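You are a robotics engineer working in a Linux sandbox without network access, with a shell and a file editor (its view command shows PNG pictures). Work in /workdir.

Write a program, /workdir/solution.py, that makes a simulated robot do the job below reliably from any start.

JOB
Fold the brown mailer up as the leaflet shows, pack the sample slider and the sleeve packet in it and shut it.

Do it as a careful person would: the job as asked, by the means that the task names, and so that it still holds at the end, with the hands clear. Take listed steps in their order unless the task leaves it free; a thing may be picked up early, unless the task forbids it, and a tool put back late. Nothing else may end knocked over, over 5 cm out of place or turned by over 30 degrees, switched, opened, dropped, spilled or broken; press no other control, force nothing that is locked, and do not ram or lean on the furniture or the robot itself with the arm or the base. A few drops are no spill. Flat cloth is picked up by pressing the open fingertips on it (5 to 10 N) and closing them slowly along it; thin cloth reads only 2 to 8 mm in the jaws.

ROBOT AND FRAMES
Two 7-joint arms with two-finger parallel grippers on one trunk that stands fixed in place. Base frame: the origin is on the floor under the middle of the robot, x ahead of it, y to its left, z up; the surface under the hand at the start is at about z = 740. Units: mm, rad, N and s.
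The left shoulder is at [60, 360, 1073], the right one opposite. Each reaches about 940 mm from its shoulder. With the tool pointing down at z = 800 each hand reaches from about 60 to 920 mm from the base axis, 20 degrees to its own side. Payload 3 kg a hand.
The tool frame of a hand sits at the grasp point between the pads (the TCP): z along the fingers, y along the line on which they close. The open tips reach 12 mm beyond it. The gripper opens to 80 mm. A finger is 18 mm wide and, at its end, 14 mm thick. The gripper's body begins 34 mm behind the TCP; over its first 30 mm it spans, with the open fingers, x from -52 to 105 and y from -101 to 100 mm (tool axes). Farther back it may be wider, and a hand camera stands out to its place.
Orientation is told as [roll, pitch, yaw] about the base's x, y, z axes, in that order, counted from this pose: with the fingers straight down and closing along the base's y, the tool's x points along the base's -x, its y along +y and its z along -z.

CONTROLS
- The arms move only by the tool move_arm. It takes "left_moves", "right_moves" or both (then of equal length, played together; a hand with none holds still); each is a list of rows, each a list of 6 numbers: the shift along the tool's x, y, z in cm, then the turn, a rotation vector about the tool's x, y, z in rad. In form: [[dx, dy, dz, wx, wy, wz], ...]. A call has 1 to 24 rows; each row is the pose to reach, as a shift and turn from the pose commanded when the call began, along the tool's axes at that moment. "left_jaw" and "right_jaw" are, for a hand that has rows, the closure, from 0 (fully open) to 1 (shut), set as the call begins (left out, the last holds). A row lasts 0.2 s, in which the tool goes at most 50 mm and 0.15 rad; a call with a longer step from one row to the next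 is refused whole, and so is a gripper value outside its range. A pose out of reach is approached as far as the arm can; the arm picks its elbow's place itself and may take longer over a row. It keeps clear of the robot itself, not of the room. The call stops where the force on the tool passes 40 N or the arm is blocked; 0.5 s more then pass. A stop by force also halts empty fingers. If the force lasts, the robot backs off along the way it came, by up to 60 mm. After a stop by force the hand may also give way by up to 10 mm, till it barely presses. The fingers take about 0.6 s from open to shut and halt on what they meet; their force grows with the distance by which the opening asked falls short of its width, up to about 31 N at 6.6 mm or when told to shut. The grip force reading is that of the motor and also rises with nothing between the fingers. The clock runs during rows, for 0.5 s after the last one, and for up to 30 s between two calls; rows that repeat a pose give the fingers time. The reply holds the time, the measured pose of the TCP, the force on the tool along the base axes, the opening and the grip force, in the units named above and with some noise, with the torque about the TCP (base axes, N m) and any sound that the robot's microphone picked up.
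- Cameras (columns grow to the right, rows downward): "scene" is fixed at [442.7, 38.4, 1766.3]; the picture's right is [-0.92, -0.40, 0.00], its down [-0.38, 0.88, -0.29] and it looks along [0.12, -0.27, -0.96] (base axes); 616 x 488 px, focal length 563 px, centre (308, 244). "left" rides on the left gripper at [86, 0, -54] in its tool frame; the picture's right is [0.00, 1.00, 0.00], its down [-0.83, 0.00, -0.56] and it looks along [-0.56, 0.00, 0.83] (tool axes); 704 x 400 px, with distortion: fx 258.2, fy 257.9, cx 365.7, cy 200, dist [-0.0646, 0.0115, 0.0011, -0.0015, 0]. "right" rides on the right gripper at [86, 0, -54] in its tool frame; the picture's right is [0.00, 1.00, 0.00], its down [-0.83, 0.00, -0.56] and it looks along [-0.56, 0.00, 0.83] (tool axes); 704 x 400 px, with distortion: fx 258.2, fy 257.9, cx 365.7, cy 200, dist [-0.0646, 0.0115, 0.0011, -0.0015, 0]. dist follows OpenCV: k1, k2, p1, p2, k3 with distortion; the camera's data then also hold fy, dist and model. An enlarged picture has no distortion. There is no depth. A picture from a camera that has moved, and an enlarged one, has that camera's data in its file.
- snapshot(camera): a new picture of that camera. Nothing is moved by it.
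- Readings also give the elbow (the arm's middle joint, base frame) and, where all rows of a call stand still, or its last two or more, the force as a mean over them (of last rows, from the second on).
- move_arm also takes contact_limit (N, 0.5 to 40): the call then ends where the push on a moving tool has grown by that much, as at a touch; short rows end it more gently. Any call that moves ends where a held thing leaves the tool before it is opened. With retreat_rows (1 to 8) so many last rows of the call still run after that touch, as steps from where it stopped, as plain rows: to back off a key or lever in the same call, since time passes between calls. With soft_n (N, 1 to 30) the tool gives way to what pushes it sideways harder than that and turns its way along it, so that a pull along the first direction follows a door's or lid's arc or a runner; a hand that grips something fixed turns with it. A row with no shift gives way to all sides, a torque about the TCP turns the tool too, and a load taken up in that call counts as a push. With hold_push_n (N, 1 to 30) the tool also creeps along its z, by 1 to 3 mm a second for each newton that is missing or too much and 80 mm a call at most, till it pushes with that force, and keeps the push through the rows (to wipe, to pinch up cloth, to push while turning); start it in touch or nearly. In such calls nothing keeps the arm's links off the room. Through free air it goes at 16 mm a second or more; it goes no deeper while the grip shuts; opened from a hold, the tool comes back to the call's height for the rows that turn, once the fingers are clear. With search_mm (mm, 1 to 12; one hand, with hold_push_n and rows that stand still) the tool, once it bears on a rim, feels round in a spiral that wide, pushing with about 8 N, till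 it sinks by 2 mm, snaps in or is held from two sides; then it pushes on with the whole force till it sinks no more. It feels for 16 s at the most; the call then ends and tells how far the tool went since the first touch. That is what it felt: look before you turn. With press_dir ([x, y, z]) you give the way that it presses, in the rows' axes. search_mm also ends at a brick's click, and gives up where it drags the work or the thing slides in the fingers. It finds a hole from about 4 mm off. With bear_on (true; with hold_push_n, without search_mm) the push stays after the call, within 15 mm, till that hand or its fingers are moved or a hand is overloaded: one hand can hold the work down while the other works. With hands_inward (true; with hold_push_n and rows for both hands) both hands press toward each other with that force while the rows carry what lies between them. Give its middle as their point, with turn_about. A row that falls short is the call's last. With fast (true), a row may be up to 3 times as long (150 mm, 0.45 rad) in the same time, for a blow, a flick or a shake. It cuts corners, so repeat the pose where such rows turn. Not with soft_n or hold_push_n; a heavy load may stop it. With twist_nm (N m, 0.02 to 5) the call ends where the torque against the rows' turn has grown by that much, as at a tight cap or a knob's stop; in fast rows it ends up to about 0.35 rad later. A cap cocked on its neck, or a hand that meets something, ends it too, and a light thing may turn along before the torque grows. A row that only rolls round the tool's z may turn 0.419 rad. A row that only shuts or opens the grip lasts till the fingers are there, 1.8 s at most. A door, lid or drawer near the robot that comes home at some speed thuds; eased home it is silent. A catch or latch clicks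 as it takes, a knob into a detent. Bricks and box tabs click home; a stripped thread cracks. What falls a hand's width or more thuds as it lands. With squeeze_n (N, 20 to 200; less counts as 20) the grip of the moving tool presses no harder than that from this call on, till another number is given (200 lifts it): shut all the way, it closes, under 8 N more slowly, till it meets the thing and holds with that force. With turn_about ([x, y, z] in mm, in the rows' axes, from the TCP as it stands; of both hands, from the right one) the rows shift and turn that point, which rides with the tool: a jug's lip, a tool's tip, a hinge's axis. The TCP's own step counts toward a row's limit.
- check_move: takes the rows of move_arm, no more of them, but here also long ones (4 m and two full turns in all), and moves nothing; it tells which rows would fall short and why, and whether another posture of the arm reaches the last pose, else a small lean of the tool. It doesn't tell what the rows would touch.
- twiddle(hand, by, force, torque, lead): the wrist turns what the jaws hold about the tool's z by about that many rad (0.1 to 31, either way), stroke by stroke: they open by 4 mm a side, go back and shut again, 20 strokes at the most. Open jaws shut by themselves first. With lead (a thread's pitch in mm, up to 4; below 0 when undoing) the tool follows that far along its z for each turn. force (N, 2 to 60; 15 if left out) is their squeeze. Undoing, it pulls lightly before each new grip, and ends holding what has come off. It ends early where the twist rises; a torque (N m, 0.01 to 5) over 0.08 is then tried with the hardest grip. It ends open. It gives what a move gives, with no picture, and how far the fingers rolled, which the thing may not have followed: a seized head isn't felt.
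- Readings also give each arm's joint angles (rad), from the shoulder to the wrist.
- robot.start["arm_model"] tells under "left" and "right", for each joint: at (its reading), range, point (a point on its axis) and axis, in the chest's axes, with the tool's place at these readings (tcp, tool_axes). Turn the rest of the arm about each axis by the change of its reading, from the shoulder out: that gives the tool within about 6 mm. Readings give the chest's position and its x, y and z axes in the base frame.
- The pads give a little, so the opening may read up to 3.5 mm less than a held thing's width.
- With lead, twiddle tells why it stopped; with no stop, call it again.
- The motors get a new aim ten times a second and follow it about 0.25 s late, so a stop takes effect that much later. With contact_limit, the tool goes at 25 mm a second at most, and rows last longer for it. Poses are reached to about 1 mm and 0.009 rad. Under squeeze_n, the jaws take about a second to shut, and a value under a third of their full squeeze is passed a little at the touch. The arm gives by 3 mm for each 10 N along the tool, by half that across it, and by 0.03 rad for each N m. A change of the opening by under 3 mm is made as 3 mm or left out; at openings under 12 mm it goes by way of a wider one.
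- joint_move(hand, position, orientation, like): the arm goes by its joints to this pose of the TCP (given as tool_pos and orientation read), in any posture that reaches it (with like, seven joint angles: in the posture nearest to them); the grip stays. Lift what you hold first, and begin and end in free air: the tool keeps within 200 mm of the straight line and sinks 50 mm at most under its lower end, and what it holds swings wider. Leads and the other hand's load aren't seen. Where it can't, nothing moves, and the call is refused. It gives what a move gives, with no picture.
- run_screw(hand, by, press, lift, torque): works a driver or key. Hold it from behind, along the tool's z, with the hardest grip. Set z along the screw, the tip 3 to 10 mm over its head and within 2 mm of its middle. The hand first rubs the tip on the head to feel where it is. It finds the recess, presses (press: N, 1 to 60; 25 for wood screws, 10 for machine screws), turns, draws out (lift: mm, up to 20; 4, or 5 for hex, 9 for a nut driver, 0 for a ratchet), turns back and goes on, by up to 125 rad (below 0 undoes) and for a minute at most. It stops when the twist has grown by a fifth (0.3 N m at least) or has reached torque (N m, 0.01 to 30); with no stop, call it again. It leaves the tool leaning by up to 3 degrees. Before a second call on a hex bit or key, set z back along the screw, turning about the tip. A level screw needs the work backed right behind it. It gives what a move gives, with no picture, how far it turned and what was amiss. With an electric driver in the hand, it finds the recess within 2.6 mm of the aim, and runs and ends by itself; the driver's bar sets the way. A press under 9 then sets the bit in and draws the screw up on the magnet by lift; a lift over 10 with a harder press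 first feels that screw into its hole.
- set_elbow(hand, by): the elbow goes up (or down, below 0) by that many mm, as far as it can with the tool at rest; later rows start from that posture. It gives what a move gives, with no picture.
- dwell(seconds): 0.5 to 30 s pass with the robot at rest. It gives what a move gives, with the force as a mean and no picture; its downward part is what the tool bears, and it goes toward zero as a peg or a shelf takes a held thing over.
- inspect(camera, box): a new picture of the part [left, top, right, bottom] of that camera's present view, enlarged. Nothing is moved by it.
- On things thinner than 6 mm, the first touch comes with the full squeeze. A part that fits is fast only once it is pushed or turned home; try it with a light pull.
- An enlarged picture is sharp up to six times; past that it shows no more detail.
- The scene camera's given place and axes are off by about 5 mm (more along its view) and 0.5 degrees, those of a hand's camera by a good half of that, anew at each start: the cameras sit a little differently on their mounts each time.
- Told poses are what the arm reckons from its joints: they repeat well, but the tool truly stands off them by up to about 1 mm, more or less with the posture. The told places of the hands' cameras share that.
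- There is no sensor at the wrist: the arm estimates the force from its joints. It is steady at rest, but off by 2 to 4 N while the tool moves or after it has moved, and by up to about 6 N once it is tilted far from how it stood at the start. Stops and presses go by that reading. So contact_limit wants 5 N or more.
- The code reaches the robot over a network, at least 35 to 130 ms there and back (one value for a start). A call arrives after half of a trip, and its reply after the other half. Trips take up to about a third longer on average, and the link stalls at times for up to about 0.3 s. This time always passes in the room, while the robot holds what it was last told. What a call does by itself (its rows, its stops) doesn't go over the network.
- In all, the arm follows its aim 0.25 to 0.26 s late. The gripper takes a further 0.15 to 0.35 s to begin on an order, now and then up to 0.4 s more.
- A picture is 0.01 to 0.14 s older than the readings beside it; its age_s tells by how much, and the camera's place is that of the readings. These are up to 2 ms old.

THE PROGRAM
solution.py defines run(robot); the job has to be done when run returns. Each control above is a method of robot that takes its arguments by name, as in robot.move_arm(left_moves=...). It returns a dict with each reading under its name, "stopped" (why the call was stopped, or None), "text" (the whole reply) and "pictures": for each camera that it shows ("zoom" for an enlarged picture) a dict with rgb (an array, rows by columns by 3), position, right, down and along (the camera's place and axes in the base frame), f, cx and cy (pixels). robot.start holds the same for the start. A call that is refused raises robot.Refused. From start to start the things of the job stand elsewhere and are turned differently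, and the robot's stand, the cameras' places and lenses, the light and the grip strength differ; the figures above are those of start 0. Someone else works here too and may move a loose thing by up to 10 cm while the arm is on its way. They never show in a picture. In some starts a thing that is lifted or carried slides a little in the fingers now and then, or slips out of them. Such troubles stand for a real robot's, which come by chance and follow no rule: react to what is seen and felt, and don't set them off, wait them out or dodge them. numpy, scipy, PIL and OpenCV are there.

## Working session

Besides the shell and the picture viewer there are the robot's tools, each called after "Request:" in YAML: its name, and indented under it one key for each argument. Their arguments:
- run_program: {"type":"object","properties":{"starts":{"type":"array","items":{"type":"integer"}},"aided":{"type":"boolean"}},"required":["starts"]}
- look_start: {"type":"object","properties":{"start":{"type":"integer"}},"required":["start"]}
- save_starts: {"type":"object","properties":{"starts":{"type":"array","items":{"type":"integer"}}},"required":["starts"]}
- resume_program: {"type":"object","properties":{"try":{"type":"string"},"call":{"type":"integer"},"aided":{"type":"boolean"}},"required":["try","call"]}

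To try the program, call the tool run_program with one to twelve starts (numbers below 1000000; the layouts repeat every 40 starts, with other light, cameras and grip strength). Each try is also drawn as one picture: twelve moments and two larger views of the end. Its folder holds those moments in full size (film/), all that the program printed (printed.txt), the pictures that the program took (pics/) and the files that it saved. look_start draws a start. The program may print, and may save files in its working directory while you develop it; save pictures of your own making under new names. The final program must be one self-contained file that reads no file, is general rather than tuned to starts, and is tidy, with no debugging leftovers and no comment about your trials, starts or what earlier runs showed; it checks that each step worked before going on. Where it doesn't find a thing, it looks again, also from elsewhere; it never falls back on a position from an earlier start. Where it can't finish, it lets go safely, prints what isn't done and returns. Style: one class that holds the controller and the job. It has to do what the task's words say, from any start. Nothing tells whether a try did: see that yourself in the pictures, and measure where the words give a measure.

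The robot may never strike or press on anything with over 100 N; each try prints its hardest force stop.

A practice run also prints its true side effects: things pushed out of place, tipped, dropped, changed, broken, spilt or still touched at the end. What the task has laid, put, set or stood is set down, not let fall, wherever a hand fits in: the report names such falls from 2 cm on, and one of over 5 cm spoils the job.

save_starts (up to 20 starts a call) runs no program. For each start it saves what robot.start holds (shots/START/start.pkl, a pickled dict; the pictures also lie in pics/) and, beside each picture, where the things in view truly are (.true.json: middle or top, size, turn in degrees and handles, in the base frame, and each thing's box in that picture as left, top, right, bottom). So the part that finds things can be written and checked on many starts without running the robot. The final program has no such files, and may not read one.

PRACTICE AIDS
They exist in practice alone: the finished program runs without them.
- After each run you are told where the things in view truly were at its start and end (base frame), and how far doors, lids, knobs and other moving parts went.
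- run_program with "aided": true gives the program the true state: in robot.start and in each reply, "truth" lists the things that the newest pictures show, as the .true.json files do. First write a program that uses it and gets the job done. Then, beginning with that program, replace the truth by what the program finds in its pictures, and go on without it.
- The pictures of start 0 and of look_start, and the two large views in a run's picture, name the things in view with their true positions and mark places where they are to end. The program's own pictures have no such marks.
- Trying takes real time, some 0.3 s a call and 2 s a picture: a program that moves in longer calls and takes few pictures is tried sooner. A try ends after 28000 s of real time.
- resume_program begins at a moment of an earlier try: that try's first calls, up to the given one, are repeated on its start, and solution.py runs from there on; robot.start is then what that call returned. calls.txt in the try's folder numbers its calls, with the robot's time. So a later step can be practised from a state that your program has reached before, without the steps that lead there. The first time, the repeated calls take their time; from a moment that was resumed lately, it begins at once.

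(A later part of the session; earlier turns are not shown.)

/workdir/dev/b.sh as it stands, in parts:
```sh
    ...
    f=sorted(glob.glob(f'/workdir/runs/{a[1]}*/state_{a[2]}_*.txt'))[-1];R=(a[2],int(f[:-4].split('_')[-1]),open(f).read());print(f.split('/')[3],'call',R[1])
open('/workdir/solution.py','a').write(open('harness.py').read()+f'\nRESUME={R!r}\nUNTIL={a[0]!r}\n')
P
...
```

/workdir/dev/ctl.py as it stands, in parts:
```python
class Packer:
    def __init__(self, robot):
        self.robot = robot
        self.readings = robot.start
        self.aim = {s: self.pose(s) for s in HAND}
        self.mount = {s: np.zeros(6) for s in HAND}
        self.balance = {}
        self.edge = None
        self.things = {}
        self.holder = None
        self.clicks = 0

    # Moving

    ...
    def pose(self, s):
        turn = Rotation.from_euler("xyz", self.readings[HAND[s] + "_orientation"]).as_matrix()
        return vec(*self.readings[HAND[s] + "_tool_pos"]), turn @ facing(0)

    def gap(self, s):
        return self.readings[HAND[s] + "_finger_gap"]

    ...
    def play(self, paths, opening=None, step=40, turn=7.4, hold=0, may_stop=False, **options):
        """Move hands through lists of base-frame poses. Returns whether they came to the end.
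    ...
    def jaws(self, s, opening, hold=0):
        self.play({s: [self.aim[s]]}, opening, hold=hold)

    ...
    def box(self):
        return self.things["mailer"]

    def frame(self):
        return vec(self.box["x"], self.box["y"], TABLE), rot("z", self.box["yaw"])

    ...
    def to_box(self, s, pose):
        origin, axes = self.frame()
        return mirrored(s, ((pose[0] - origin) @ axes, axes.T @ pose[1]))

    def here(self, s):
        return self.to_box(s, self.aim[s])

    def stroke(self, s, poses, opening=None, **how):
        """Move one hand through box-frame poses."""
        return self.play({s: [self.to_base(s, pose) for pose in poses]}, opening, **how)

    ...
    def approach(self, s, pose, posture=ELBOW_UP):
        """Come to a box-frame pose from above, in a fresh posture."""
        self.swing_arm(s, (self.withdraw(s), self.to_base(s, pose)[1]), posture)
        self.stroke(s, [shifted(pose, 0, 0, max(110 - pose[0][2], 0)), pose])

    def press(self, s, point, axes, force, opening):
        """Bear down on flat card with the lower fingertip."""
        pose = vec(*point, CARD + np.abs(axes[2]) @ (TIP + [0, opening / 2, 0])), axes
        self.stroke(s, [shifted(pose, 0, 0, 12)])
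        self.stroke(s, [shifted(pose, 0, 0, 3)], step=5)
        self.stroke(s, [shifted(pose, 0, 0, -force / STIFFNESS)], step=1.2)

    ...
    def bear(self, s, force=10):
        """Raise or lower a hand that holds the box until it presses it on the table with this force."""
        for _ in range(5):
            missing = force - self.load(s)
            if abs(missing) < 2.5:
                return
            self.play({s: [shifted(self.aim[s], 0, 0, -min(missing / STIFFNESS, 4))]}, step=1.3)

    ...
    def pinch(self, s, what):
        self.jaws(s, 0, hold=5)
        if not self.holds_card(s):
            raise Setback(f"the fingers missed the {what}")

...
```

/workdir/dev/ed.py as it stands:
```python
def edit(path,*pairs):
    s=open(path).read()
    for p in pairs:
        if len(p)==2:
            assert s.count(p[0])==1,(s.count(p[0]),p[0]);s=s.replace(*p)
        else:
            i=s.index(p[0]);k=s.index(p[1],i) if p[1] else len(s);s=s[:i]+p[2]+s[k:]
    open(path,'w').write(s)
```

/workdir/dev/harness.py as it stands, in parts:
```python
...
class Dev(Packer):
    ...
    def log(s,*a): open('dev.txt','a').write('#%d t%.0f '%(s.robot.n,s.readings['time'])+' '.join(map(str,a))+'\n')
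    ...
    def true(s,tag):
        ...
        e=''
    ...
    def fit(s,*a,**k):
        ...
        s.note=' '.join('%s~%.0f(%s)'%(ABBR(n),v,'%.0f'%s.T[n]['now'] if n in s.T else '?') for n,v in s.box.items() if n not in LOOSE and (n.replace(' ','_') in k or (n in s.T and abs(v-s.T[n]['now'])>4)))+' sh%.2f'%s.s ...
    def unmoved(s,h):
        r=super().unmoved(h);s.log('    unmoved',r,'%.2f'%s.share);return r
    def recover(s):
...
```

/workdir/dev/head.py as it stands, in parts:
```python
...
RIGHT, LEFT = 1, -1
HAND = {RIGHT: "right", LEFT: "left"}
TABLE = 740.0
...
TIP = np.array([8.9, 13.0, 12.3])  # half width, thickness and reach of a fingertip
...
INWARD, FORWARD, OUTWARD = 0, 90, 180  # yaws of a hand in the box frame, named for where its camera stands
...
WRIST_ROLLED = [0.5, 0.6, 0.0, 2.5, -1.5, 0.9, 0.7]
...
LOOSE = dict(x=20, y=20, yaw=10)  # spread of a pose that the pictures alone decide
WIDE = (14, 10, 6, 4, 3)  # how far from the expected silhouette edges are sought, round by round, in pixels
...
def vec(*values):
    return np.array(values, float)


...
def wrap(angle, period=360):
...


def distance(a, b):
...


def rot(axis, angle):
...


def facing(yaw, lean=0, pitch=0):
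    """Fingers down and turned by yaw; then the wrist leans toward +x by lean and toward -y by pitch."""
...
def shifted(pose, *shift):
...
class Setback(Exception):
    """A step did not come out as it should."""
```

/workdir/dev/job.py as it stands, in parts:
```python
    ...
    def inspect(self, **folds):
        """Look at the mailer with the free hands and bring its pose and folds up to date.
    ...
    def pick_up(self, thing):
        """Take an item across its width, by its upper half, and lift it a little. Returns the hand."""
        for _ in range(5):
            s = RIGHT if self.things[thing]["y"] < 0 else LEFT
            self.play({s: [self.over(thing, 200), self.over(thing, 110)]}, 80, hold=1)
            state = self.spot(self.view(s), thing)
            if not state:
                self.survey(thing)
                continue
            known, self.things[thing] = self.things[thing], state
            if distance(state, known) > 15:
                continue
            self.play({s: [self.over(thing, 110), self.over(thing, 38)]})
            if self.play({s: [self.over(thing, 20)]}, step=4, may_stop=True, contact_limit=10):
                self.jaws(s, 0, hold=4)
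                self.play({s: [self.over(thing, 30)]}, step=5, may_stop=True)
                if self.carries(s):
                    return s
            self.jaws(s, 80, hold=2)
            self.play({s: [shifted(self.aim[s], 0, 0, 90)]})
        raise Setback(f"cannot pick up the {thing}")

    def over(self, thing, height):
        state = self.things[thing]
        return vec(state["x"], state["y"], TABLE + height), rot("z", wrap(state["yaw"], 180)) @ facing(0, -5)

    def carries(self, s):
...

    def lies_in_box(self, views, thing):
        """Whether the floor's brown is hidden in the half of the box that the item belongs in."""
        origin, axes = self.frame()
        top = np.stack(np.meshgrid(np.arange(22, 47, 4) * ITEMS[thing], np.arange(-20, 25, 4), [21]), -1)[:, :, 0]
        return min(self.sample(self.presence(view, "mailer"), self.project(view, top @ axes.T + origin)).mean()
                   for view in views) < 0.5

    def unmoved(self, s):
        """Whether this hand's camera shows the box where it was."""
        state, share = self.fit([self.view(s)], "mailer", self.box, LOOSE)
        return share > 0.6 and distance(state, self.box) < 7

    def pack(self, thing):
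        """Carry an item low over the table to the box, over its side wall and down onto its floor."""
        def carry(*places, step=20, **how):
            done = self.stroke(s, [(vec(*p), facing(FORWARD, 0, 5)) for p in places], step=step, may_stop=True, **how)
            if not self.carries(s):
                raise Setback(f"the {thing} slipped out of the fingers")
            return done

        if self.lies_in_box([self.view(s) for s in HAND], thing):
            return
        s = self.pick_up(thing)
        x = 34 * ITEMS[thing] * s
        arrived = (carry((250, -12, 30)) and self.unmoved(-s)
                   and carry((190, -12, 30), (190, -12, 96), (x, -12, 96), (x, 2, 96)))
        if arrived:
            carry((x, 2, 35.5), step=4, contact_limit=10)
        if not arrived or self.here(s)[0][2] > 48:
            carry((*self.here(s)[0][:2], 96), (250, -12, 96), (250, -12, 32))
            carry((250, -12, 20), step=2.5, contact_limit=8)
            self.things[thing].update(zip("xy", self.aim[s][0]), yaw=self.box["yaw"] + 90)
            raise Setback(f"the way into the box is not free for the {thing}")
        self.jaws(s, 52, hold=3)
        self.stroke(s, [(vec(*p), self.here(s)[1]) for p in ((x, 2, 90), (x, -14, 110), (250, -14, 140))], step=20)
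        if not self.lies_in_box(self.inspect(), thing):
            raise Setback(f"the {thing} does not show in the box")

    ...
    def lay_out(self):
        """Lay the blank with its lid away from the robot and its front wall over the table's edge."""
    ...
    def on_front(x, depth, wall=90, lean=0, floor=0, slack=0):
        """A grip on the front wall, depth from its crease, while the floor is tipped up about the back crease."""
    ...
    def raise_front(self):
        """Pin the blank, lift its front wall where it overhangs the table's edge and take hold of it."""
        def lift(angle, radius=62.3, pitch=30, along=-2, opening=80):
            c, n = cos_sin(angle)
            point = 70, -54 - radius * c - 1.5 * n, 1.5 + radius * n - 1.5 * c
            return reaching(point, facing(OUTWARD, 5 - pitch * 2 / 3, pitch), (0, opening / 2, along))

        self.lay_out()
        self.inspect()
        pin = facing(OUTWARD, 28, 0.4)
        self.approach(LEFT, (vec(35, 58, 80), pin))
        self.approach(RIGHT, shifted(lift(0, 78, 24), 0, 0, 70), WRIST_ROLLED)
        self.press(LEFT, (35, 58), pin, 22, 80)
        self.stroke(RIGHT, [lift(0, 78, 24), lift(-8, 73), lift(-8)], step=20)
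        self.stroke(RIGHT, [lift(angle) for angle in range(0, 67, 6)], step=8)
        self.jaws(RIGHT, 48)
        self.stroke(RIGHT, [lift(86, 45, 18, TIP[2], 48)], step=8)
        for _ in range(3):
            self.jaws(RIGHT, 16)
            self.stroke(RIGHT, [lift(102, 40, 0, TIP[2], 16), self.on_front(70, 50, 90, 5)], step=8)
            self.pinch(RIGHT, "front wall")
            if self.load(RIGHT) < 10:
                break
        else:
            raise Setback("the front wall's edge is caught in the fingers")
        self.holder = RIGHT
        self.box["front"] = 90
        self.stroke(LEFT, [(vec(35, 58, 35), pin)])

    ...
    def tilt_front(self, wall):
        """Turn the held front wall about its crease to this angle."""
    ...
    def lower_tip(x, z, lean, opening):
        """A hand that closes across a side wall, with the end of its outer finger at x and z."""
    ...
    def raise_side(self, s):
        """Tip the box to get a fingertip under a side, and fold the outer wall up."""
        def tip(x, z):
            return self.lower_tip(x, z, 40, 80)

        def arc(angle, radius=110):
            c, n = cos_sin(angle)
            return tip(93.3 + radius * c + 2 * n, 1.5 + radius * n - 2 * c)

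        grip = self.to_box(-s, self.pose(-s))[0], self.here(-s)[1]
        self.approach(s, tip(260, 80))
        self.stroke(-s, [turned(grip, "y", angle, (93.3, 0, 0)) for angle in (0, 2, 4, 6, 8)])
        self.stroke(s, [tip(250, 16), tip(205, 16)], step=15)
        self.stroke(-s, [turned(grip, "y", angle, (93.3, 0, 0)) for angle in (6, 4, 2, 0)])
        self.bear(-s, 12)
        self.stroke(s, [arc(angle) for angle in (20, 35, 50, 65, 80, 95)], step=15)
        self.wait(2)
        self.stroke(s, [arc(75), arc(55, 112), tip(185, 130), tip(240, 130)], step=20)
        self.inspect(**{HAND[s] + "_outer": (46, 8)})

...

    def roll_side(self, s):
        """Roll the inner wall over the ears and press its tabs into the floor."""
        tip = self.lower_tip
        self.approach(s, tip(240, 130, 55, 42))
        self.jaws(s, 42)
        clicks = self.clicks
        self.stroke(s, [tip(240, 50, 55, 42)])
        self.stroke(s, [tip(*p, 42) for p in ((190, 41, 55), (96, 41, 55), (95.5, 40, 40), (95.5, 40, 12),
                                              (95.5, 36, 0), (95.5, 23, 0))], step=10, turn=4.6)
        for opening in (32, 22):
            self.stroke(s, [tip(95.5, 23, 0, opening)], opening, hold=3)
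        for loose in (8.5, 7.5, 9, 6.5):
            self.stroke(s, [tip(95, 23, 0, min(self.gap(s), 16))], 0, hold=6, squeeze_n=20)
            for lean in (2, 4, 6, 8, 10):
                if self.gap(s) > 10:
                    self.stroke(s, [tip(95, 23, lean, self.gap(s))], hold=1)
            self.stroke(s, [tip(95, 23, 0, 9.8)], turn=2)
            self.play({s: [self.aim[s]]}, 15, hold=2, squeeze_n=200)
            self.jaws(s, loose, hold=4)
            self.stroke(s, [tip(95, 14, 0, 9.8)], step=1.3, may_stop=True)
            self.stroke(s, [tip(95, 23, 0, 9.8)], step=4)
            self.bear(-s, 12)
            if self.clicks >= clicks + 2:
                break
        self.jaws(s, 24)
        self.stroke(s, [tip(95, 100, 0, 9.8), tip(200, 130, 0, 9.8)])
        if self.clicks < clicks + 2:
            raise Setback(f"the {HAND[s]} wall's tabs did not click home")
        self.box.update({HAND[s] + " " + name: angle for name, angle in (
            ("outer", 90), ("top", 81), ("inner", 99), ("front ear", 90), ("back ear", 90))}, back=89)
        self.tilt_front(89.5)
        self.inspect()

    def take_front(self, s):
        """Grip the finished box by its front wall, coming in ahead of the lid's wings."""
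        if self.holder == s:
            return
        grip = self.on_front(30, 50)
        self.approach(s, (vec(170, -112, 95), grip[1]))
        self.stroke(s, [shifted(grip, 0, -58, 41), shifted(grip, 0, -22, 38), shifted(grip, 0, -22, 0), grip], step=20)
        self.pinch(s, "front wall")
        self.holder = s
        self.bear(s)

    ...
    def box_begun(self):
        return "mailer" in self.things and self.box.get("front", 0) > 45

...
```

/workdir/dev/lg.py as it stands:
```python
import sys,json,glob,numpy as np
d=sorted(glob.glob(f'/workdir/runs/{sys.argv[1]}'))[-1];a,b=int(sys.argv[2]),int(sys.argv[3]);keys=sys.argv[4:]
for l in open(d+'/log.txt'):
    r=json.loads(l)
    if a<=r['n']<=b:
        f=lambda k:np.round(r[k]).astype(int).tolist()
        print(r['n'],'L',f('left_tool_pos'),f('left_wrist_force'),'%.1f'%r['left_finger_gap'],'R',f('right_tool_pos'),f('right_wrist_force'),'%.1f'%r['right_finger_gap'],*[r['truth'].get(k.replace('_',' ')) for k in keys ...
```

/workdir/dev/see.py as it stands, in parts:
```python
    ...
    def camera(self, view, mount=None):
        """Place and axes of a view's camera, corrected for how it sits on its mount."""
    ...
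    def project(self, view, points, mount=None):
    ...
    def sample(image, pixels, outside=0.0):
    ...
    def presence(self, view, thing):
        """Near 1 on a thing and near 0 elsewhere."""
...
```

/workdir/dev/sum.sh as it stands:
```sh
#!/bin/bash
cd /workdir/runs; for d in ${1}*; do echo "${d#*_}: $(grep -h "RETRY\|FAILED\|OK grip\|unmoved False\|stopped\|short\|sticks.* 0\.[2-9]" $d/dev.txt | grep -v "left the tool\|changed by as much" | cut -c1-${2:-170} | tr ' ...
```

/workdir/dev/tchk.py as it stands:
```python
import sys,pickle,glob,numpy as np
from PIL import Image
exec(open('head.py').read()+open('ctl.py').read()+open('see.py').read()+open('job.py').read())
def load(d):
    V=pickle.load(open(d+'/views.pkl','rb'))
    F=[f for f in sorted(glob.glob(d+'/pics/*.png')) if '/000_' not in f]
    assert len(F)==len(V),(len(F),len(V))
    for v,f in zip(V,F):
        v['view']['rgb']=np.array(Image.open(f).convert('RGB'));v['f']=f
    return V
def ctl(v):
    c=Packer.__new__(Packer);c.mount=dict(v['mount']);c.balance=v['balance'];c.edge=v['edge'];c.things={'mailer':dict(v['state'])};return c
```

```bash
cd /workdir/dev; ./sum.sh 072 150 | sed 's/the force on the tool passed its limit at 40 N[^|]*/40N/g' | cut -c1-520; for s in 0 12 39; do n=$(grep -m1 RETRY ../runs/072_start$s/dev.txt | sed 's/^#\([0-9]*\).*/\1/'); grep -m1 RETRY ../runs/072_start$s/dev.txt | sed 's/.*) at/at/' | cut -c1-100; python lg.py 072_start$s $((n-2)) $n mailer front; done; sed -n 826,832p ../runs/072_start0/solution.py
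```

```text
start0: #82 t132   ! stopped in row 5 (right hand): 40N|#82 t132 RETRY Setback('stopped in row 5 (right hand): 40N|#119 t186 RETRY Setback('the mailer does not look as it should') at raise_front:821 > inspect:1216 > inspect:597 true-est(-0.8 0.3 z2 0.3) |#150 t241   ! stopped in row 6 (left hand): 40N|#150 t241 FAILED Setback('stopped in row 6 (left hand): 40N| clicks@ 
start10: #270 t525   ! stopped in row 2 (right hand): 40N|#270 t525 RETRY Setback('stopped in row 2 (right hand): 40N|#313 t605 RETRY Setback("the left wall's tabs did not click home") at roll_side:996 true-est(-0.1 -0.0 z2 -0.0) back=89 Ltop=85 Linner=94|#355 t680 FAILED Setback("the left wall's tabs did not click home") at roll_side:996 grip 44 true-est(-0.6 -0.5 z2 0.1) Ltop=88 Linner=92| clicks@#218 #272 #313 #355  
start11: #419 t786 OK grip 36.9 edge 341.0| clicks@#196 #248  tuck=89 lid=91 S[-36, 1, 11, -90] P[34, 3, 11, -90]
start12: #116 t187   ! stopped in row 5 (right hand): 40N|#116 t187 RETRY Setback('stopped in row 5 (right hand): 40N|#132 t214   ! stopped in row 2 (left hand): 40N|#169 t273   ! stopped in row 6 (left hand): 40N|#169 t273 RETRY Setback('stopped in row 6 (left hand): 40N|#171 t278   ! right hand out of reach, approached as far as the arm can: row 14 (row 14: the arm would meet the other arm; short by 3.0 mm and 0.0 rad|#194 t323   ! stopped in row 6 (left hand): 40N|#194 t323 FAILED Setback('stopped in row 6 (left
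start13: #420 t780 OK grip 21.7 edge 342.0| clicks@#193 #248  lid=90 tuck=89 back=91 S[-35, 2, 11, -90] P[35, 2, 11, -90]
start14: #285 t530 RETRY Setback('the way into the box is not free for the slider') at pack:713 true-est(46.7 1.5 z1 1.3) Linner=91 Ltop=89|#445 t835 OK grip 33.6 edge 336.0| clicks@#193 #245  back=91 lid=92 tuck=88 S[-35, 1, 11, -89] P[34, 4, 11, -90]
start18: #419 t789 OK grip 40.7 edge 346.0| clicks@#194 #246  tuck=88 lid=92 back=91 S[-35, 2, 11, -90] P[34, 2, 11, -90]
start39: #74 t128   ! stopped in row 5 (right hand): 40N|#74 t128 RETRY Setback('stopped in row 5 (right hand): 40N|#122 t212   ! stopped in row 6 (left hand): 40N|#122 t212 RETRY Setback('stopped in row 6 (left hand): 40N|#176 t304   ! stopped in row 6 (left hand): 40N|#176 t304 FAILED Setback('stopped in row 6 (left hand): 40N| clicks@ 
start4: #14 t26   ! left hand out of reach, approached as far as the arm can: row 15 (row 15: the arm is stretched; short by 22.0 mm and 0.0 rad)|#18 t31   ! left hand out of reach, approached as far as the arm can: row 2 (row 2: the arm is stretched; short by 3.0 mm and 0.087 rad)|#432 t847 OK grip 35.8 edge 441.0| clicks@#209 #261  lid=91 tuck=89 S[-34, 1, 11, -90] P[35, 2, 11, 89]
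start7: #425 t811 OK grip 26.8 edge 290.0| clicks@#203 #255  tuck=88 lid=91 S[-34, 1, 11, -90] P[35, 0, 11, -90]
start8: #212 t431 RETRY Setback("the right wall's tabs did not click home") at roll_side:996 true-est(1.9 -2.0 z2 0.4) Lbe=89 Rinner=69 Rtop=41 Router=52 Rbe=|#255 t509 RETRY Setback("the right wall's tabs did not click home") at roll_side:996 true-est(2.1 0.2 z2 0.7) Rinner=104 Rtop=75 back=85 Router=90|#361 t689 RETRY Setback('the slider slipped out of the fingers') at pack:706 > carry:698 true-est(0.9 -1.6 z1 0.8) |#538 t1038 OK grip 27.7 edge 441.0| clicks@#212 #255 #276 #328  lid=91 tuck=89 S[-35, 3, 11, -90] 
start9: #415 t789 OK grip 39.8 edge 389.0| clicks@#192 #244  back=91 lid=90 tuck=89 S[-34, 1, 11, -90] P[35, 1, 11, -90]
at raise_front:832 > stroke:245 > play:208 true-est(-2.4 17.4 z2 5.8) front=71
80 L [525, 33, 758] [2, 0, 16] 80.1 R [423, -69, 806] [-4, -1, 2] 48.6 [469.0, -1.0, 741.0, -90.0] 77.1
81 L [525, 33, 758] [2, 0, 15] 80.1 R [422, -69, 804] [-4, -1, -2] 16.2 [469.0, -1.0, 741.0, -90.0] 95.9
82 L [525, 33, 758] [2, 0, 2] 79.7 R [421, -72, 793] [0, 0, -2] 15.8 [482.0, 1.0, 742.0, -85.0] 71.3
at raise_front:832 > stroke:245 > play:208 true-est(-0.0 18.8 z2 4.0) front=71
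114 L [525, 37, 758] [-1, 0, 18] 79.7 R [426, -69, 806] [-6, -1, 2] 48.6 [468.0, -1.0, 741.0, -88.0] 80.3
115 L [526, 37, 758] [0, 0, 17] 79.6 R [427, -69, 805] [-5, -1, 1] 16.0 [469.0, -1.0, 741.0, -88.0] 99.1
116 L [526, 36, 758] [0, 0, 3] 79.6 R [423, -72, 793] [-1, 0, 1] 15.7 [485.0, 1.0, 742.0, -85.0] 70.8
at raise_front:832 > stroke:245 > play:208 true-est(-3.0 24.9 z1 4.8) front=65
72 L [443, 34, 758] [0, -2, 20] 79.8 R [342, -70, 806] [-4, 0, 3] 48.3 [384.0, -1.0, 741.0, -90.0] 81.4
73 L [443, 34, 758] [2, -2, 19] 79.8 R [342, -69, 805] [-3, 0, -2] 16.8 [385.0, -1.0, 741.0, -90.0] 99.2
74 L [443, 34, 758] [3, -2, 2] 79.8 R [338, -72, 793] [-1, 0, 0] 16.6 [408.0, 2.0, 741.0, -86.0] 64.6
        self.stroke(RIGHT, [lift(0, 78, 24), lift(-8, 73), lift(-8)], step=20)
        self.stroke(RIGHT, [lift(angle) for angle in range(0, 67, 6)], step=8)
        self.jaws(RIGHT, 48)
        self.stroke(RIGHT, [lift(86, 45, 18, TIP[2], 48)], step=8)
        for _ in range(3):
            self.jaws(RIGHT, 16)
            self.stroke(RIGHT, [lift(102, 40, 0, TIP[2], 16), self.on_front(70, 50, 90, 5)], step=8)
```

```bash
cd /workdir/dev; grep -h "click" ../runs/072_start{10,8}/dev.txt | grep heard | tr '\n' ';'; echo; python rl4.py 072_start10 263 273 left | cut -c1-140; echo; python rl4.py 072_start8 182 190 | cut -c1-140;  python rl4.py 072_start8 206 212 | cut -c1-140; echo; python rl4.py 072_start8 271 277 | cut -c1-140; grep -n "slipped" -B2 ../runs/072_start8/dev.txt | cut -c1-150
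```

```text
#218 t433   ! heard: click, click;#272 t531   ! heard: click, click;#276 t549   ! heard: click, click;#328 t639   ! heard: click, click;
263 90.4 96.7 8.0 tab 26.3 47.2 tcp -82.7 -2.0 60.2 gap 42.2 grip 0 [1 5 2] [ 0 -2  9] f 89.8 b 88.1
264 89.8 98.7 42.2 tab 47.5 14.5 tcp -74.1 0.2 36.4 gap 42.2 grip 1 [-1  2  4] [0 0 7] f 89.7 b 88.1
265 90.4 99.1 54.0 tab 58.5 6.7 tcp -79.3 0.6 35.0 gap 30.2 grip 3 [ 4  2 -2] [-1  0  8] f 89.7 b 88.1
266 89.0 89.6 74.4 tab 69.5 4.1 tcp -84.3 0.0 35.5 gap 22.0 grip 1 [1 0 0] [ 0  2 -1] f 89.7 b 88.2
267 89.1 89.7 74.0 tab 69.2 4.2 tcp -84.5 0.1 35.5 gap 22.2 grip 2 [1 0 0] [ 0 -2  9] f 89.8 b 88.2
268 90.3 73.9 96.4 tab 76.3 3.9 tcp -86.6 -0.1 36.4 gap 15.8 grip 19 [0 0 2] [1 1 6] f 89.7 b 88.2
269 90.4 69.0 106.5 tab 82.1 3.8 tcp -88.4 0.6 36.9 gap 11.8 grip 18 [2 6 3] [-1 -1  9] f 89.7 b 88.2
270 89.8 76.4 103.8 tab 86.9 2.8 tcp -89.6 0.3 36.8 gap 9.7 grip 18 [ 1 -1  1] [1 2 1] f 89.1 b 87.6
271 89.6 79.8 99.5 tab 85.9 2.5 tcp -89.8 1.5 36.8 gap 23.8 grip 0 [ 1 -1  0] [0 2 0] f 89.4 b 87.6
272 89.6 80.3 99.5 tab 86.4 2.4 tcp -95.9 1.4 220.5 gap 23.8 grip 0 [ 1 -1 -4] [0 2 0] f 89.6 b 88.9
273 89.6 80.3 99.5 tab 86.4 2.4 tcp -95.9 1.1 220.2 gap 23.8 grip 0 [ 1 -1 -4] [-2  0 10] f 90.0 b 89.1

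182 46.6 1.3 1.3 tab 181.7 100.2 tcp 236.5 -0.2 73.6 gap 41.8 grip 0 [-2  0 -1] [-3 -1 10] f 91.3 b 87.4
183 90.0 68.1 40.4 tab 28.2 47.0 tcp 82.0 0.1 60.4 gap 42.2 grip 1 [-1 -5  3] [-1  3 12] f 91.3 b 87.4
184 90.0 67.7 75.3 tab 49.7 16.5 tcp 75.0 0.6 35.8 gap 42.2 grip 1 [-1 -2  5] [-1  2 11] f 91.3 b 87.4
185 89.9 68.7 84.6 tab 59.1 10.5 tcp 79.5 0.6 35.6 gap 31.4 grip 2 [-2 -3  1] [-1  2 11] f 91.3 b 87.5
186 89.9 68.9 94.4 tab 69.2 6.4 tcp 85.0 0.5 35.8 gap 22.3 grip 3 [-1 -4  1] [-1  2 11] f 91.3 b 87.5
187 90.1 67.8 112.2 tab 87.0 3.8 tcp 90.8 1.3 35.9 gap 9.1 grip 18 [-1 -8  1] [-2  5 12] f 91.3 b 87.4
188 90.1 67.6 112.4 tab 87.0 3.8 tcp 91.3 0.4 35.7 gap 9.1 grip 19 [ 0 -2  0] [-1  5 12] f 91.3 b 87.4
189 89.6 64.6 108.3 tab 79.5 4.7 tcp 89.1 0.2 35.8 gap 15.4 grip 1 [-1  1  1] [-2  2 13] f 91.3 b 87.4
190 90.3 64.9 115.0 tab 87.0 4.1 tcp 90.8 0.5 35.2 gap 9.1 grip 15 [-1 -3  0] [-1  2 12] f 91.2 b 87.3
206 90.3 68.4 111.6 tab 87.0 3.7 tcp 90.6 0.5 34.5 gap 9.1 grip 16 [-1 -6  0] [ 0  3 12] f 91.2 b 87.2
207 89.7 63.4 109.4 tab 79.5 4.8 tcp 88.9 -0.1 35.6 gap 15.4 grip 0 [-2 -2  0] [ 0  2 12] f 91.2 b 87.3
208 90.3 64.2 115.6 tab 86.9 4.1 tcp 90.9 0.7 35.6 gap 9.1 grip 19 [-2 -5  0] [ 0  2 11] f 91.2 b 87.3
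209 90.3 68.2 111.8 tab 87.0 3.7 tcp 90.7 1.4 34.0 gap 9.1 grip 10 [-7 -7 19] [ 1  2 11] f 91.2 b 87.3
210 90.1 68.5 111.5 tab 87.0 3.7 tcp 90.8 1.2 34.5 gap 9.1 grip 11 [-1 -5  1] [ 0  3 12] f 91.2 b 87.3
211 89.2 61.9 105.0 tab 73.3 6.3 tcp 89.1 1.1 35.7 gap 24.5 grip 0 [-3 -2  1] [ 0  2 14] f 91.2 b 87.2
212 51.7 40.9 69.4 tab 73.1 77.3 tcp 192.9 0.8 142.6 gap 24.2 grip 0 [-1 -3 -1] [-1  2 12] f 91.2 b 87.2

271 90.4 61.8 102.2 tab 70.2 6.7 tcp 84.6 1.1 34.8 gap 21.8 grip 2 [-2 -4  0] [1 4 8] f 90.4 b 83.2
272 90.4 66.5 113.4 tab 86.9 3.9 tcp 90.9 1.6 35.0 gap 9.1 grip 18 [-1 -9  2] [-1  6  8] f 90.3 b 83.2
273 90.3 66.4 113.5 tab 86.9 3.9 tcp 91.4 1.9 35.0 gap 9.1 grip 18 [-1 -3  1] [-1  4  8] f 90.3 b 83.2
274 89.6 65.0 107.7 tab 79.3 4.7 tcp 88.4 1.1 34.9 gap 15.4 grip 0 [-2  0  2] [-1  2  9] f 90.3 b 83.2
275 90.4 66.4 113.0 tab 86.4 3.9 tcp 91.0 1.0 35.1 gap 9.6 grip 3 [-2 -4  2] [0 3 9] f 90.2 b 83.2
276 90.4 80.1 99.2 tab 85.8 2.3 tcp 90.7 1.8 32.7 gap 10.3 grip 5 [-6 -7 16] [0 2 8] f 90.2 b 83.3
277 90.1 80.1 99.7 tab 86.4 2.4 tcp 90.8 1.4 34.0 gap 9.8 grip 3 [-2 -4  0] [2 4 9] f 90.8 b 87.1
25-#360 t687     unmoved True 1.00
26-#361 t689   ! stopped in row 7 (left hand): the held thing left the tool; the commanded pose is now the measured one
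27:#361 t689 RETRY Setback('the slider slipped out of the fingers') at pack:706 > carry:698 true-est(0.9 -1.6 z1 0.8) 
```

```bash
cd /workdir/dev; cat > t4.py <<'P'
import json,glob,re,numpy as np
for d in sorted(glob.glob('../runs/072*')):
    R=[json.loads(l) for l in open(d+'/log.txt')];ck=[int(l.split()[0][1:]) for l in open(d+'/dev.txt') if 'heard' in l and 'click' in l];out=[]
    for h in('right','left'):
        for i in range(2,len(R)-2):
            g=[R[i+k][h+'_finger_gap'] for k in(-2,-1,0,1)]
            if 8.5<g[0]<11.5 and 13<g[1]<17 and 8.5<g[2]<12.5:
                r,p=R[i],R[i+1];out.append('%s[%.1f>%.1f/%.0f z%.1f F%.0f%s]'%(h[0],g[1],g[2],r[h+'_gripper_force'],p[h+'_tool_pos'][2]-740,p[h+'_wrist_force'][2],' CLICK' if p['n'] in ck else ''))
    if out: print(d[-7:],*out)
P
python t4.py; python lg.py 072_start8 357 363 slider | cut -c1-140; grep -n "^#3[6-9]" ../runs/072_start8/dev.txt | cut -c1-140
```

```text
start10 r[15.4>9.5/4 z32.7 F14] l[15.4>9.5/4 z32.5 F16] l[15.4>9.3/12 z33.0 F17] l[15.4>9.5/4 z32.1 F16] l[15.4>9.3/17 z34.5 F21] l[15.4>9.5/4 z32.1 F16] l[15.4>9.3/12 z33.4 F18] l[15.4>9.7/4 z31.8 F6] l[15.4>9.3/26 z32.0 F12]
start11 r[15.2>9.2/3 z32.8 F19 CLICK] l[15.2>9.2/22 z33.8 F20]
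start13 r[15.3>9.7/3 z32.6 F15] l[15.3>9.4/13 z33.1 F17]
start14 r[15.3>9.4/3 z32.6 F16 CLICK] l[15.3>9.4/20 z35.6 F25]
start18 r[15.2>9.2/3 z33.1 F20 CLICK] l[15.2>9.6/3 z32.5 F18]
_start4 r[15.6>10.2/9 z32.9 F13] r[15.6>9.2/8 z32.3 F10 CLICK] l[15.2>9.2/21 z36.9 F25]
_start7 r[15.5>9.4/13 z33.2 F16] r[15.1>9.4/15 z33.6 F20] r[15.1>9.4/2 z32.5 F17 CLICK] l[15.1>9.4/15 z33.8 F20]
_start8 r[15.4>9.1/15 z34.2 F19] r[15.4>9.1/7 z33.7 F17] r[15.4>9.8/2 z33.6 F15] r[15.4>9.1/19 z34.0 F19] r[15.6>9.6/4 z33.7 F20] r[13.4>9.1/10 z33.9 F20] r[15.4>9.1/7 z33.1 F16] r[15.4>9.1/17 z33.1 F18] r[15.4>9.6/3 z32.7 F16 CLICK] l[15.4>9.4/17 z34.4 F19]
_start9 r[15.1>9.5/4 z32.0 F15 CLICK] l[15.4>9.2/24 z35.4 F22]
357 L [625, 380, 760] [-1, -1, 0] 43.4 R [445, -183, 1090] [1, -2, 0] 79.7 [625.0, 380.0, 749.0, 35.0]
358 L [626, 380, 770] [0, 0, -2] 43.4 R [445, -183, 1090] [1, -2, 0] 79.7 [625.0, 380.0, 759.0, 35.0]
359 L [516, 247, 770] [-1, 0, -1] 43.4 R [445, -183, 1090] [0, -2, 0] 79.7 [516.0, 247.0, 759.0, -1.0]
361 L [515, 188, 829] [-1, -1, -3] 17.0 R [445, -183, 1090] [0, -3, 0] 79.7 [516.0, 188.0, 749.0, -1.0]
362 L [516, 188, 829] [-1, -1, -2] 0.0 R [445, -183, 1090] [0, -3, 0] 79.7 [516.0, 188.0, 749.0, -1.0]
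363 L [516, 188, 829] [-1, -1, -2] 13.9 R [445, -183, 1090] [0, -3, 0] 79.7 [516.0, 188.0, 749.0, -1.0]
25:#360 t687     unmoved True 1.00
26:#361 t689   ! stopped in row 7 (left hand): the held thing left the tool; the commanded pose is now the measured one
27:#361 t689 RETRY Setback('the slider slipped out of the fingers') at pack:706 > carry:698 true-est(0.9 -1.6 z1 0.8) 
28:#383 t721   ! stopped in row 5 (left hand): the force on the tool changed by as much as was asked; the commanded pose now lies on the row
29:#389 t729   ! stopped in row 5 (left hand): the force on the tool changed by as much as was asked; the commanded pose now lies on the row
30:#397 t740 pick_up slider true-est(5.9 -0.6 z1 0.7) 
31:#399 t742     unmoved True 0.98
```

```bash
cd /workdir/dev; python rl4.py 072_start11 243 249 left | cut -c1-130; python rl4.py 072_start13 190 194 | cut -c1-130; python - <<'P'
from ed import edit
edit('job.py',
('        self.lay_out()\n        self.inspect()\n','        self.holder = RIGHT\n','''        if not self.box_begun():
            self.lay_out()
        self.inspect(front=(self.box.get("front", 0), 10))
        pin, start = facing(OUTWARD, 28, 0.4), int(np.clip(self.box["front"] - 2, 0, 60))
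        self.approach(LEFT, (vec(35, 58, 80), pin))
        self.approach(RIGHT, shifted(lift(start, 78, 24), 0, 0, 70), WRIST_ROLLED)
        self.press(LEFT, (35, 58), pin, 22, 80)
        self.stroke(RIGHT, [lift(start, 78, 24), lift(start - 8, 73), lift(start - 8)], step=20)
        self.stroke(RIGHT, [lift(angle) for angle in range(start, 67, 6)] + [lift(66)], step=8)
        self.box["front"] = 40
        self.jaws(RIGHT, 48)
        self.stroke(RIGHT, [lift(86, 45, 18, TIP[2], 48)], step=8)
        for _ in range(3):
            self.jaws(RIGHT, 16)
            self.stroke(RIGHT, [lift(106, 38, 0, TIP[2], 16)], step=4, turn=4, hold=2)
            self.stroke(RIGHT, [self.on_front(70, 50, 90, 5)], step=4)
            self.pinch(RIGHT, "front wall")
            if self.load(RIGHT) < 10:
                break
        else:
            raise Setback("the front wall's edge is caught in the fingers")
'''),
('self.box.get("front", 0) > 45','self.box.get("front", 0) > 20'),
('''        grip = self.to_box(-s, self.pose(-s))[0], self.here(-s)[1]
''','''        self.clicks = 0
        grip = self.to_box(-s, self.pose(-s))[0], self.here(-s)[1]
'''),
('    def roll_side(self','    def take_front','''    def roll_side(self, s):
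        """Roll the inner wall over the ears and press its two tabs into the floor."""
        tip = self.lower_tip
        if self.clicks < 2:
            self.approach(s, tip(240, 130, 55, 42))
            self.stroke(s, [tip(240, 50, 55, 42)], 42)
            self.stroke(s, [tip(*p, 42) for p in ((190, 41, 55), (96, 41, 55), (95.5, 40, 40), (95.5, 40, 12),
                                                  (95.5, 36, 0), (95.5, 23, 0))], step=10, turn=4.6)
            for opening in (32, 22):
                self.stroke(s, [tip(95.5, 23, 0, opening)], opening, hold=3, may_stop=True)
            for height in (12, 10, 9, 9):
                if self.clicks < 2:
                    self.clamp_side(s)
                    self.loosen(s)
                    self.stroke(s, [tip(95, height, 0, 9.8)], step=1.3, may_stop=True)
                    self.stroke(s, [tip(95, 23, 0, 9.8)], step=4, may_stop=True)
            self.jaws(s, 24)
            self.stroke(s, [tip(95, 100, 0, 9.8), tip(200, 130, 0, 9.8)])
        if self.clicks < 2:
            raise Setback(f"the {HAND[s]} wall's tabs did not click home")
        self.box.update({HAND[s] + " " + name: angle for name, angle in (
            ("outer", 90), ("top", 81), ("inner", 99), ("front ear", 90), ("back ear", 90))}, back=89)
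        self.tilt_front(89.5)
        self.bear(-s)
        self.inspect()

    def clamp_side(self, s):
        """Squeeze the inner wall against the outer one, and rock the hand where the tabs drag on the floor."""
        self.bear(-s, 12)
        self.stroke(s, [self.lower_tip(95, 23, 0, min(self.gap(s), 16))], 0, hold=6, may_stop=True, squeeze_n=20)
        for lean in (2, 4, 6, 8, 10):
            if self.gap(s) > 10:
                self.stroke(s, [self.lower_tip(95, 23, lean, self.gap(s))], hold=1, may_stop=True)
        self.stroke(s, [self.lower_tip(95, 23, 0, 9.8)], turn=2, may_stop=True)
        self.bear(-s, 12)

    def loosen(self, s):
        """Hold a side wall so lightly that the fingers slide down it until the palm presses on its top."""
        opening = 8.8
        for _ in range(5):
            self.play({s: [self.aim[s]]}, 15, hold=1, may_stop=True, squeeze_n=200)
            self.play({s: [self.aim[s]]}, opening, hold=4, may_stop=True)
            if self.gap(s) > 10.3:
                opening -= 0.5
            elif self.readings[HAND[s] + "_gripper_force"] > 9:
                opening += 0.5
            else:
                return

'''),
('    def lies_in_box(self','    def pack(self','''    def lies_in_box(self, views, thing):
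        """Whether the slider's blue, or for the packet neither blue nor brown, covers a part of the floor."""
        origin, axes = self.frame()
        level = np.stack(np.meshgrid(np.arange(-76, 77, 2), np.arange(-32, 45, 2), [21]), -1)[:, :, 0] @ axes.T + origin
        areas = []
        for view in views:
            blue, brown = (self.sample(self.presence(view, name), self.project(view, level), 1.0) > 0.5
                           for name in ("slider", "mailer"))
            areas.append(4 * np.sum(~brown & (blue == (thing == "slider"))))
        return max(areas) > 1200

    def glance(self, s):
        """Bring the box's pose up to date with this hand's camera. Returns whether the box was found."""
        state, share = self.fit([self.view(s)], "mailer", self.box, LOOSE, reaches=WIDE)
        if share > 0.75 and distance(state, self.box) > 3:
            self.things["mailer"] = state
        return share > 0.75

'''),
('''self.unmoved(-s)
                   and carry((190, -12, 30), (190, -12, 96), (x, -12, 96), (x, 2, 96)))''','''self.glance(-s)
                   and carry((250, -12, 96), (x, -12, 96), (x, 2, 96), step=30))'''),
('''        state = self.things[thing]
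        return vec(state["x"], state["y"], TABLE + height), rot("z", wrap(state["yaw"], 180)) @ facing(0, -5)
''','''        """The hand's pose above an item. Beside the standing box it leans, so that its body clears the walls."""
        state = self.things[thing]
        axes = rot("z", wrap(state["yaw"], 180))
        toward_box = (self.frame()[0] - [state["x"], state["y"], 0]) @ axes[:, 1]
        roll = 10 * np.sign(toward_box) * (self.box_begun() and distance(state, self.box) < 220)
        return vec(state["x"], state["y"], TABLE + height + abs(roll) / 4), axes @ facing(0, -5, roll)
'''),
('self.play({s: [self.over(thing, 110), self.over(thing, 38)]})','self.play({s: [self.over(thing, 110), self.over(thing, 50)]}, 64)'),
('''                self.play({s: [self.over(thing, 30)]}, step=5, may_stop=True)
''','''                self.play({s: [self.over(thing, 33)]}, step=5, may_stop=True)
'''),
)
edit('harness.py',("def unmoved(s,h):","def glance(s,h):"),("r=super().unmoved(h);s.log('    unmoved',r,'%.2f'%s.share)","r=super().glance(h);s.true('    glance %s %.2f'%(r,s.share))"))
P
sed -i 's/unmoved False/glance False/' sum.sh; ./b.sh
cat > t5.py <<'P'
from tchk import *
import types
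src=open('job.py').read()
for r in sorted(glob.glob('../runs/072*')+glob.glob('../runs/071*')):
    if 'OK grip' not in open(r+'/dev.txt').read(): continue
    V=load(r);H=[i for i,v in enumerate(V) if v['holder']];W=V[H[-1]+1:-6];out=[]
    for v in W:
        if not(1050<v['view']['position'][2]<1130): continue
        c=ctl(v);origin,axes=c.frame();view=v['view']
        level = np.stack(np.meshgrid(np.arange(-76, 77, 2), np.arange(-32, 45, 2), [21]), -1)[:, :, 0] @ axes.T + origin
        blue, brown = (c.sample(c.presence(view, name), c.project(view, level), 1.0) > 0.5 for name in ("slider", "mailer"))
        t=(round(4*np.sum(~brown&blue)/100),round(4*np.sum(~brown&~blue)/100))
        if t not in out: out.append(t)
    print(r[-7:],*['%d/%d'%t for t in out])
P
python t5.py
```

```text
243 90.4 72.5 98.8 tab 77.4 3.9 tcp -86.8 -0.6 37.4 gap 14.8 grip 19 [2 2 4] [0 0 9] f 89.7 b 88.2
244 89.6 70.3 105.0 tab 81.8 3.8 tcp -89.6 -0.4 37.4 gap 11.8 grip 19 [0 0 7] [ 1  1 10] f 89.7 b 88.2
245 89.7 80.0 100.4 tab 87.0 2.4 tcp -89.9 -0.5 37.1 gap 10.4 grip 20 [ 1 -1  6] [ 0  0 10] f 89.4 b 88.2
246 89.7 79.7 100.7 tab 87.1 2.5 tcp -90.0 -0.6 37.0 gap 10.7 grip 22 [ 0 -4  5] [ 0  1 10] f 89.4 b 88.2
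247 89.7 79.1 101.2 tab 87.0 2.5 tcp -90.3 -0.7 36.9 gap 11.5 grip 22 [ 0 -5  4] [ 0  1 10] f 89.4 b 88.2
248 89.9 80.7 99.6 tab 86.9 2.3 tcp -89.6 -0.5 35.9 gap 9.2 grip 19 [ 0 -1  5] [0 2 9] f 89.5 b 88.2
249 89.6 80.9 98.4 tab 85.8 2.3 tcp -89.8 0.1 35.1 gap 15.2 grip 0 [ 0 -1  2] [0 1 8] f 89.9 b 88.2
190 89.9 70.7 109.3 tab 86.9 3.5 tcp 89.9 -0.4 37.5 gap 10.3 grip 21 [0 5 4] [ 1 -3  8] f 91.0 b 86.6
191 89.9 70.3 109.8 tab 87.0 3.5 tcp 90.0 -0.2 37.2 gap 10.9 grip 21 [-1  6  4] [-1 -1 11] f 91.0 b 86.6
192 90.0 69.8 110.2 tab 86.9 3.5 tcp 90.2 -0.2 37.1 gap 11.5 grip 21 [-1  5  4] [-2 -2 12] f 91.0 b 86.6
193 89.9 80.3 100.0 tab 86.9 2.4 tcp 89.9 -0.3 36.8 gap 9.2 grip 21 [0 0 3] [ 0 -2 10] f 91.0 b 86.7
194 89.6 80.4 98.9 tab 85.9 2.4 tcp 90.2 -0.5 35.8 gap 15.3 grip 0 [ 1 -2 -1] [-1 -2 11] f 91.0 b 86.8
_start1 0/0 0/1 41/14 28/17 42/14 27/18 27/16 41/53 28/75 28/74
_start2 0/0 0/1 0/4 41/15 29/18 41/14 30/19 40/54 30/73
start24 0/0 0/3 0/2 40/15 28/18 39/15 27/20 28/16 38/52 28/75 38/53 28/76
_start3 0/0 0/3 40/15 31/18 40/17 31/16 31/17 38/58 31/73 39/57 32/70
start38 0/0 0/1 40/13 32/12 40/14 31/12 31/13 38/53 32/69 39/51
_start5 0/0 0/4 0/2 41/16 28/20 40/16 29/16 40/56 28/77 27/80
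start11 0/0 0/6 0/7 41/15 19/34 20/30 20/25 40/55 20/83 19/85
start13 0/0 0/1 40/18 27/17 41/17 27/15 39/58 27/72 39/57 27/71
start14 0/0 0/4 0/16 0/5 40/14 32/13 39/55 32/70 38/54 32/69
start18 0/16 0/1 0/17 41/31 29/15 29/13 29/14 41/65 28/73 28/74
_start4 0/0 0/6 0/7 41/15 32/16 32/18 32/20 40/54 33/70 32/72
_start7 0/0 0/4 39/15 27/18 26/19 37/52 26/76 26/73
_start8 0/0 0/2 0/1 41/14 32/13 42/14 32/12 41/55 33/68 40/55
_start9 0/0 0/3 0/1 0/2 42/15 31/13 41/15 31/12 31/14 41/54 32/69 32/70
```

```bash
cd /workdir; ls dev; cat dev/b.sh; wc -l dev/head.py dev/ctl.py dev/see.py dev/job.py
```

```text
arm.py
b.sh
bak1
clr.py
ctl.py
d.sh
e1.py
e10.py
e11.py
e12.py
e13.py
e14.py
e15.py
e16.py
e17.py
e18.py
e19.py
e2.py
e3.py
e4.py
e5.py
e6.py
e7.py
e8.py
e9.py
ed.py
harness.py
head.py
job.py
last.sh
lg.py
lib.py
links.py
mk.sh
rect.py
rep.py
rl.py
rl2.py
rl3.py
rl4.py
rows.py
see.py
st.py
stt.py
sum.sh
t.sh
t1.py
t2.py
t3.py
t4.py
t5.py
tchk.py
tplan.py
tres.py
tsee.py
x.sh
x1.py
#!/bin/bash
# b.sh final | b.sh [UNTIL] [run_dir step]
cd /workdir/dev
cat head.py ctl.py see.py job.py > ../solution.py
[ "$1" = final ] && exit
python - "$@" <<'P'
import sys,glob
a=sys.argv[1:]+['']*3;R=None
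if a[1]:
    f=sorted(glob.glob(f'/workdir/runs/{a[1]}*/state_{a[2]}_*.txt'))[-1];R=(a[2],int(f[:-4].split('_')[-1]),open(f).read());print(f.split('/')[3],'call',R[1])
open('/workdir/solution.py','a').write(open('harness.py').read()+f'\nRESUME={R!r}\nUNTIL={a[0]!r}\n')
P
python -c "exec(open('/workdir/solution.py').read())"
  136 dev/head.py
  157 dev/ctl.py
  229 dev/see.py
  684 dev/job.py
 1206 total
```

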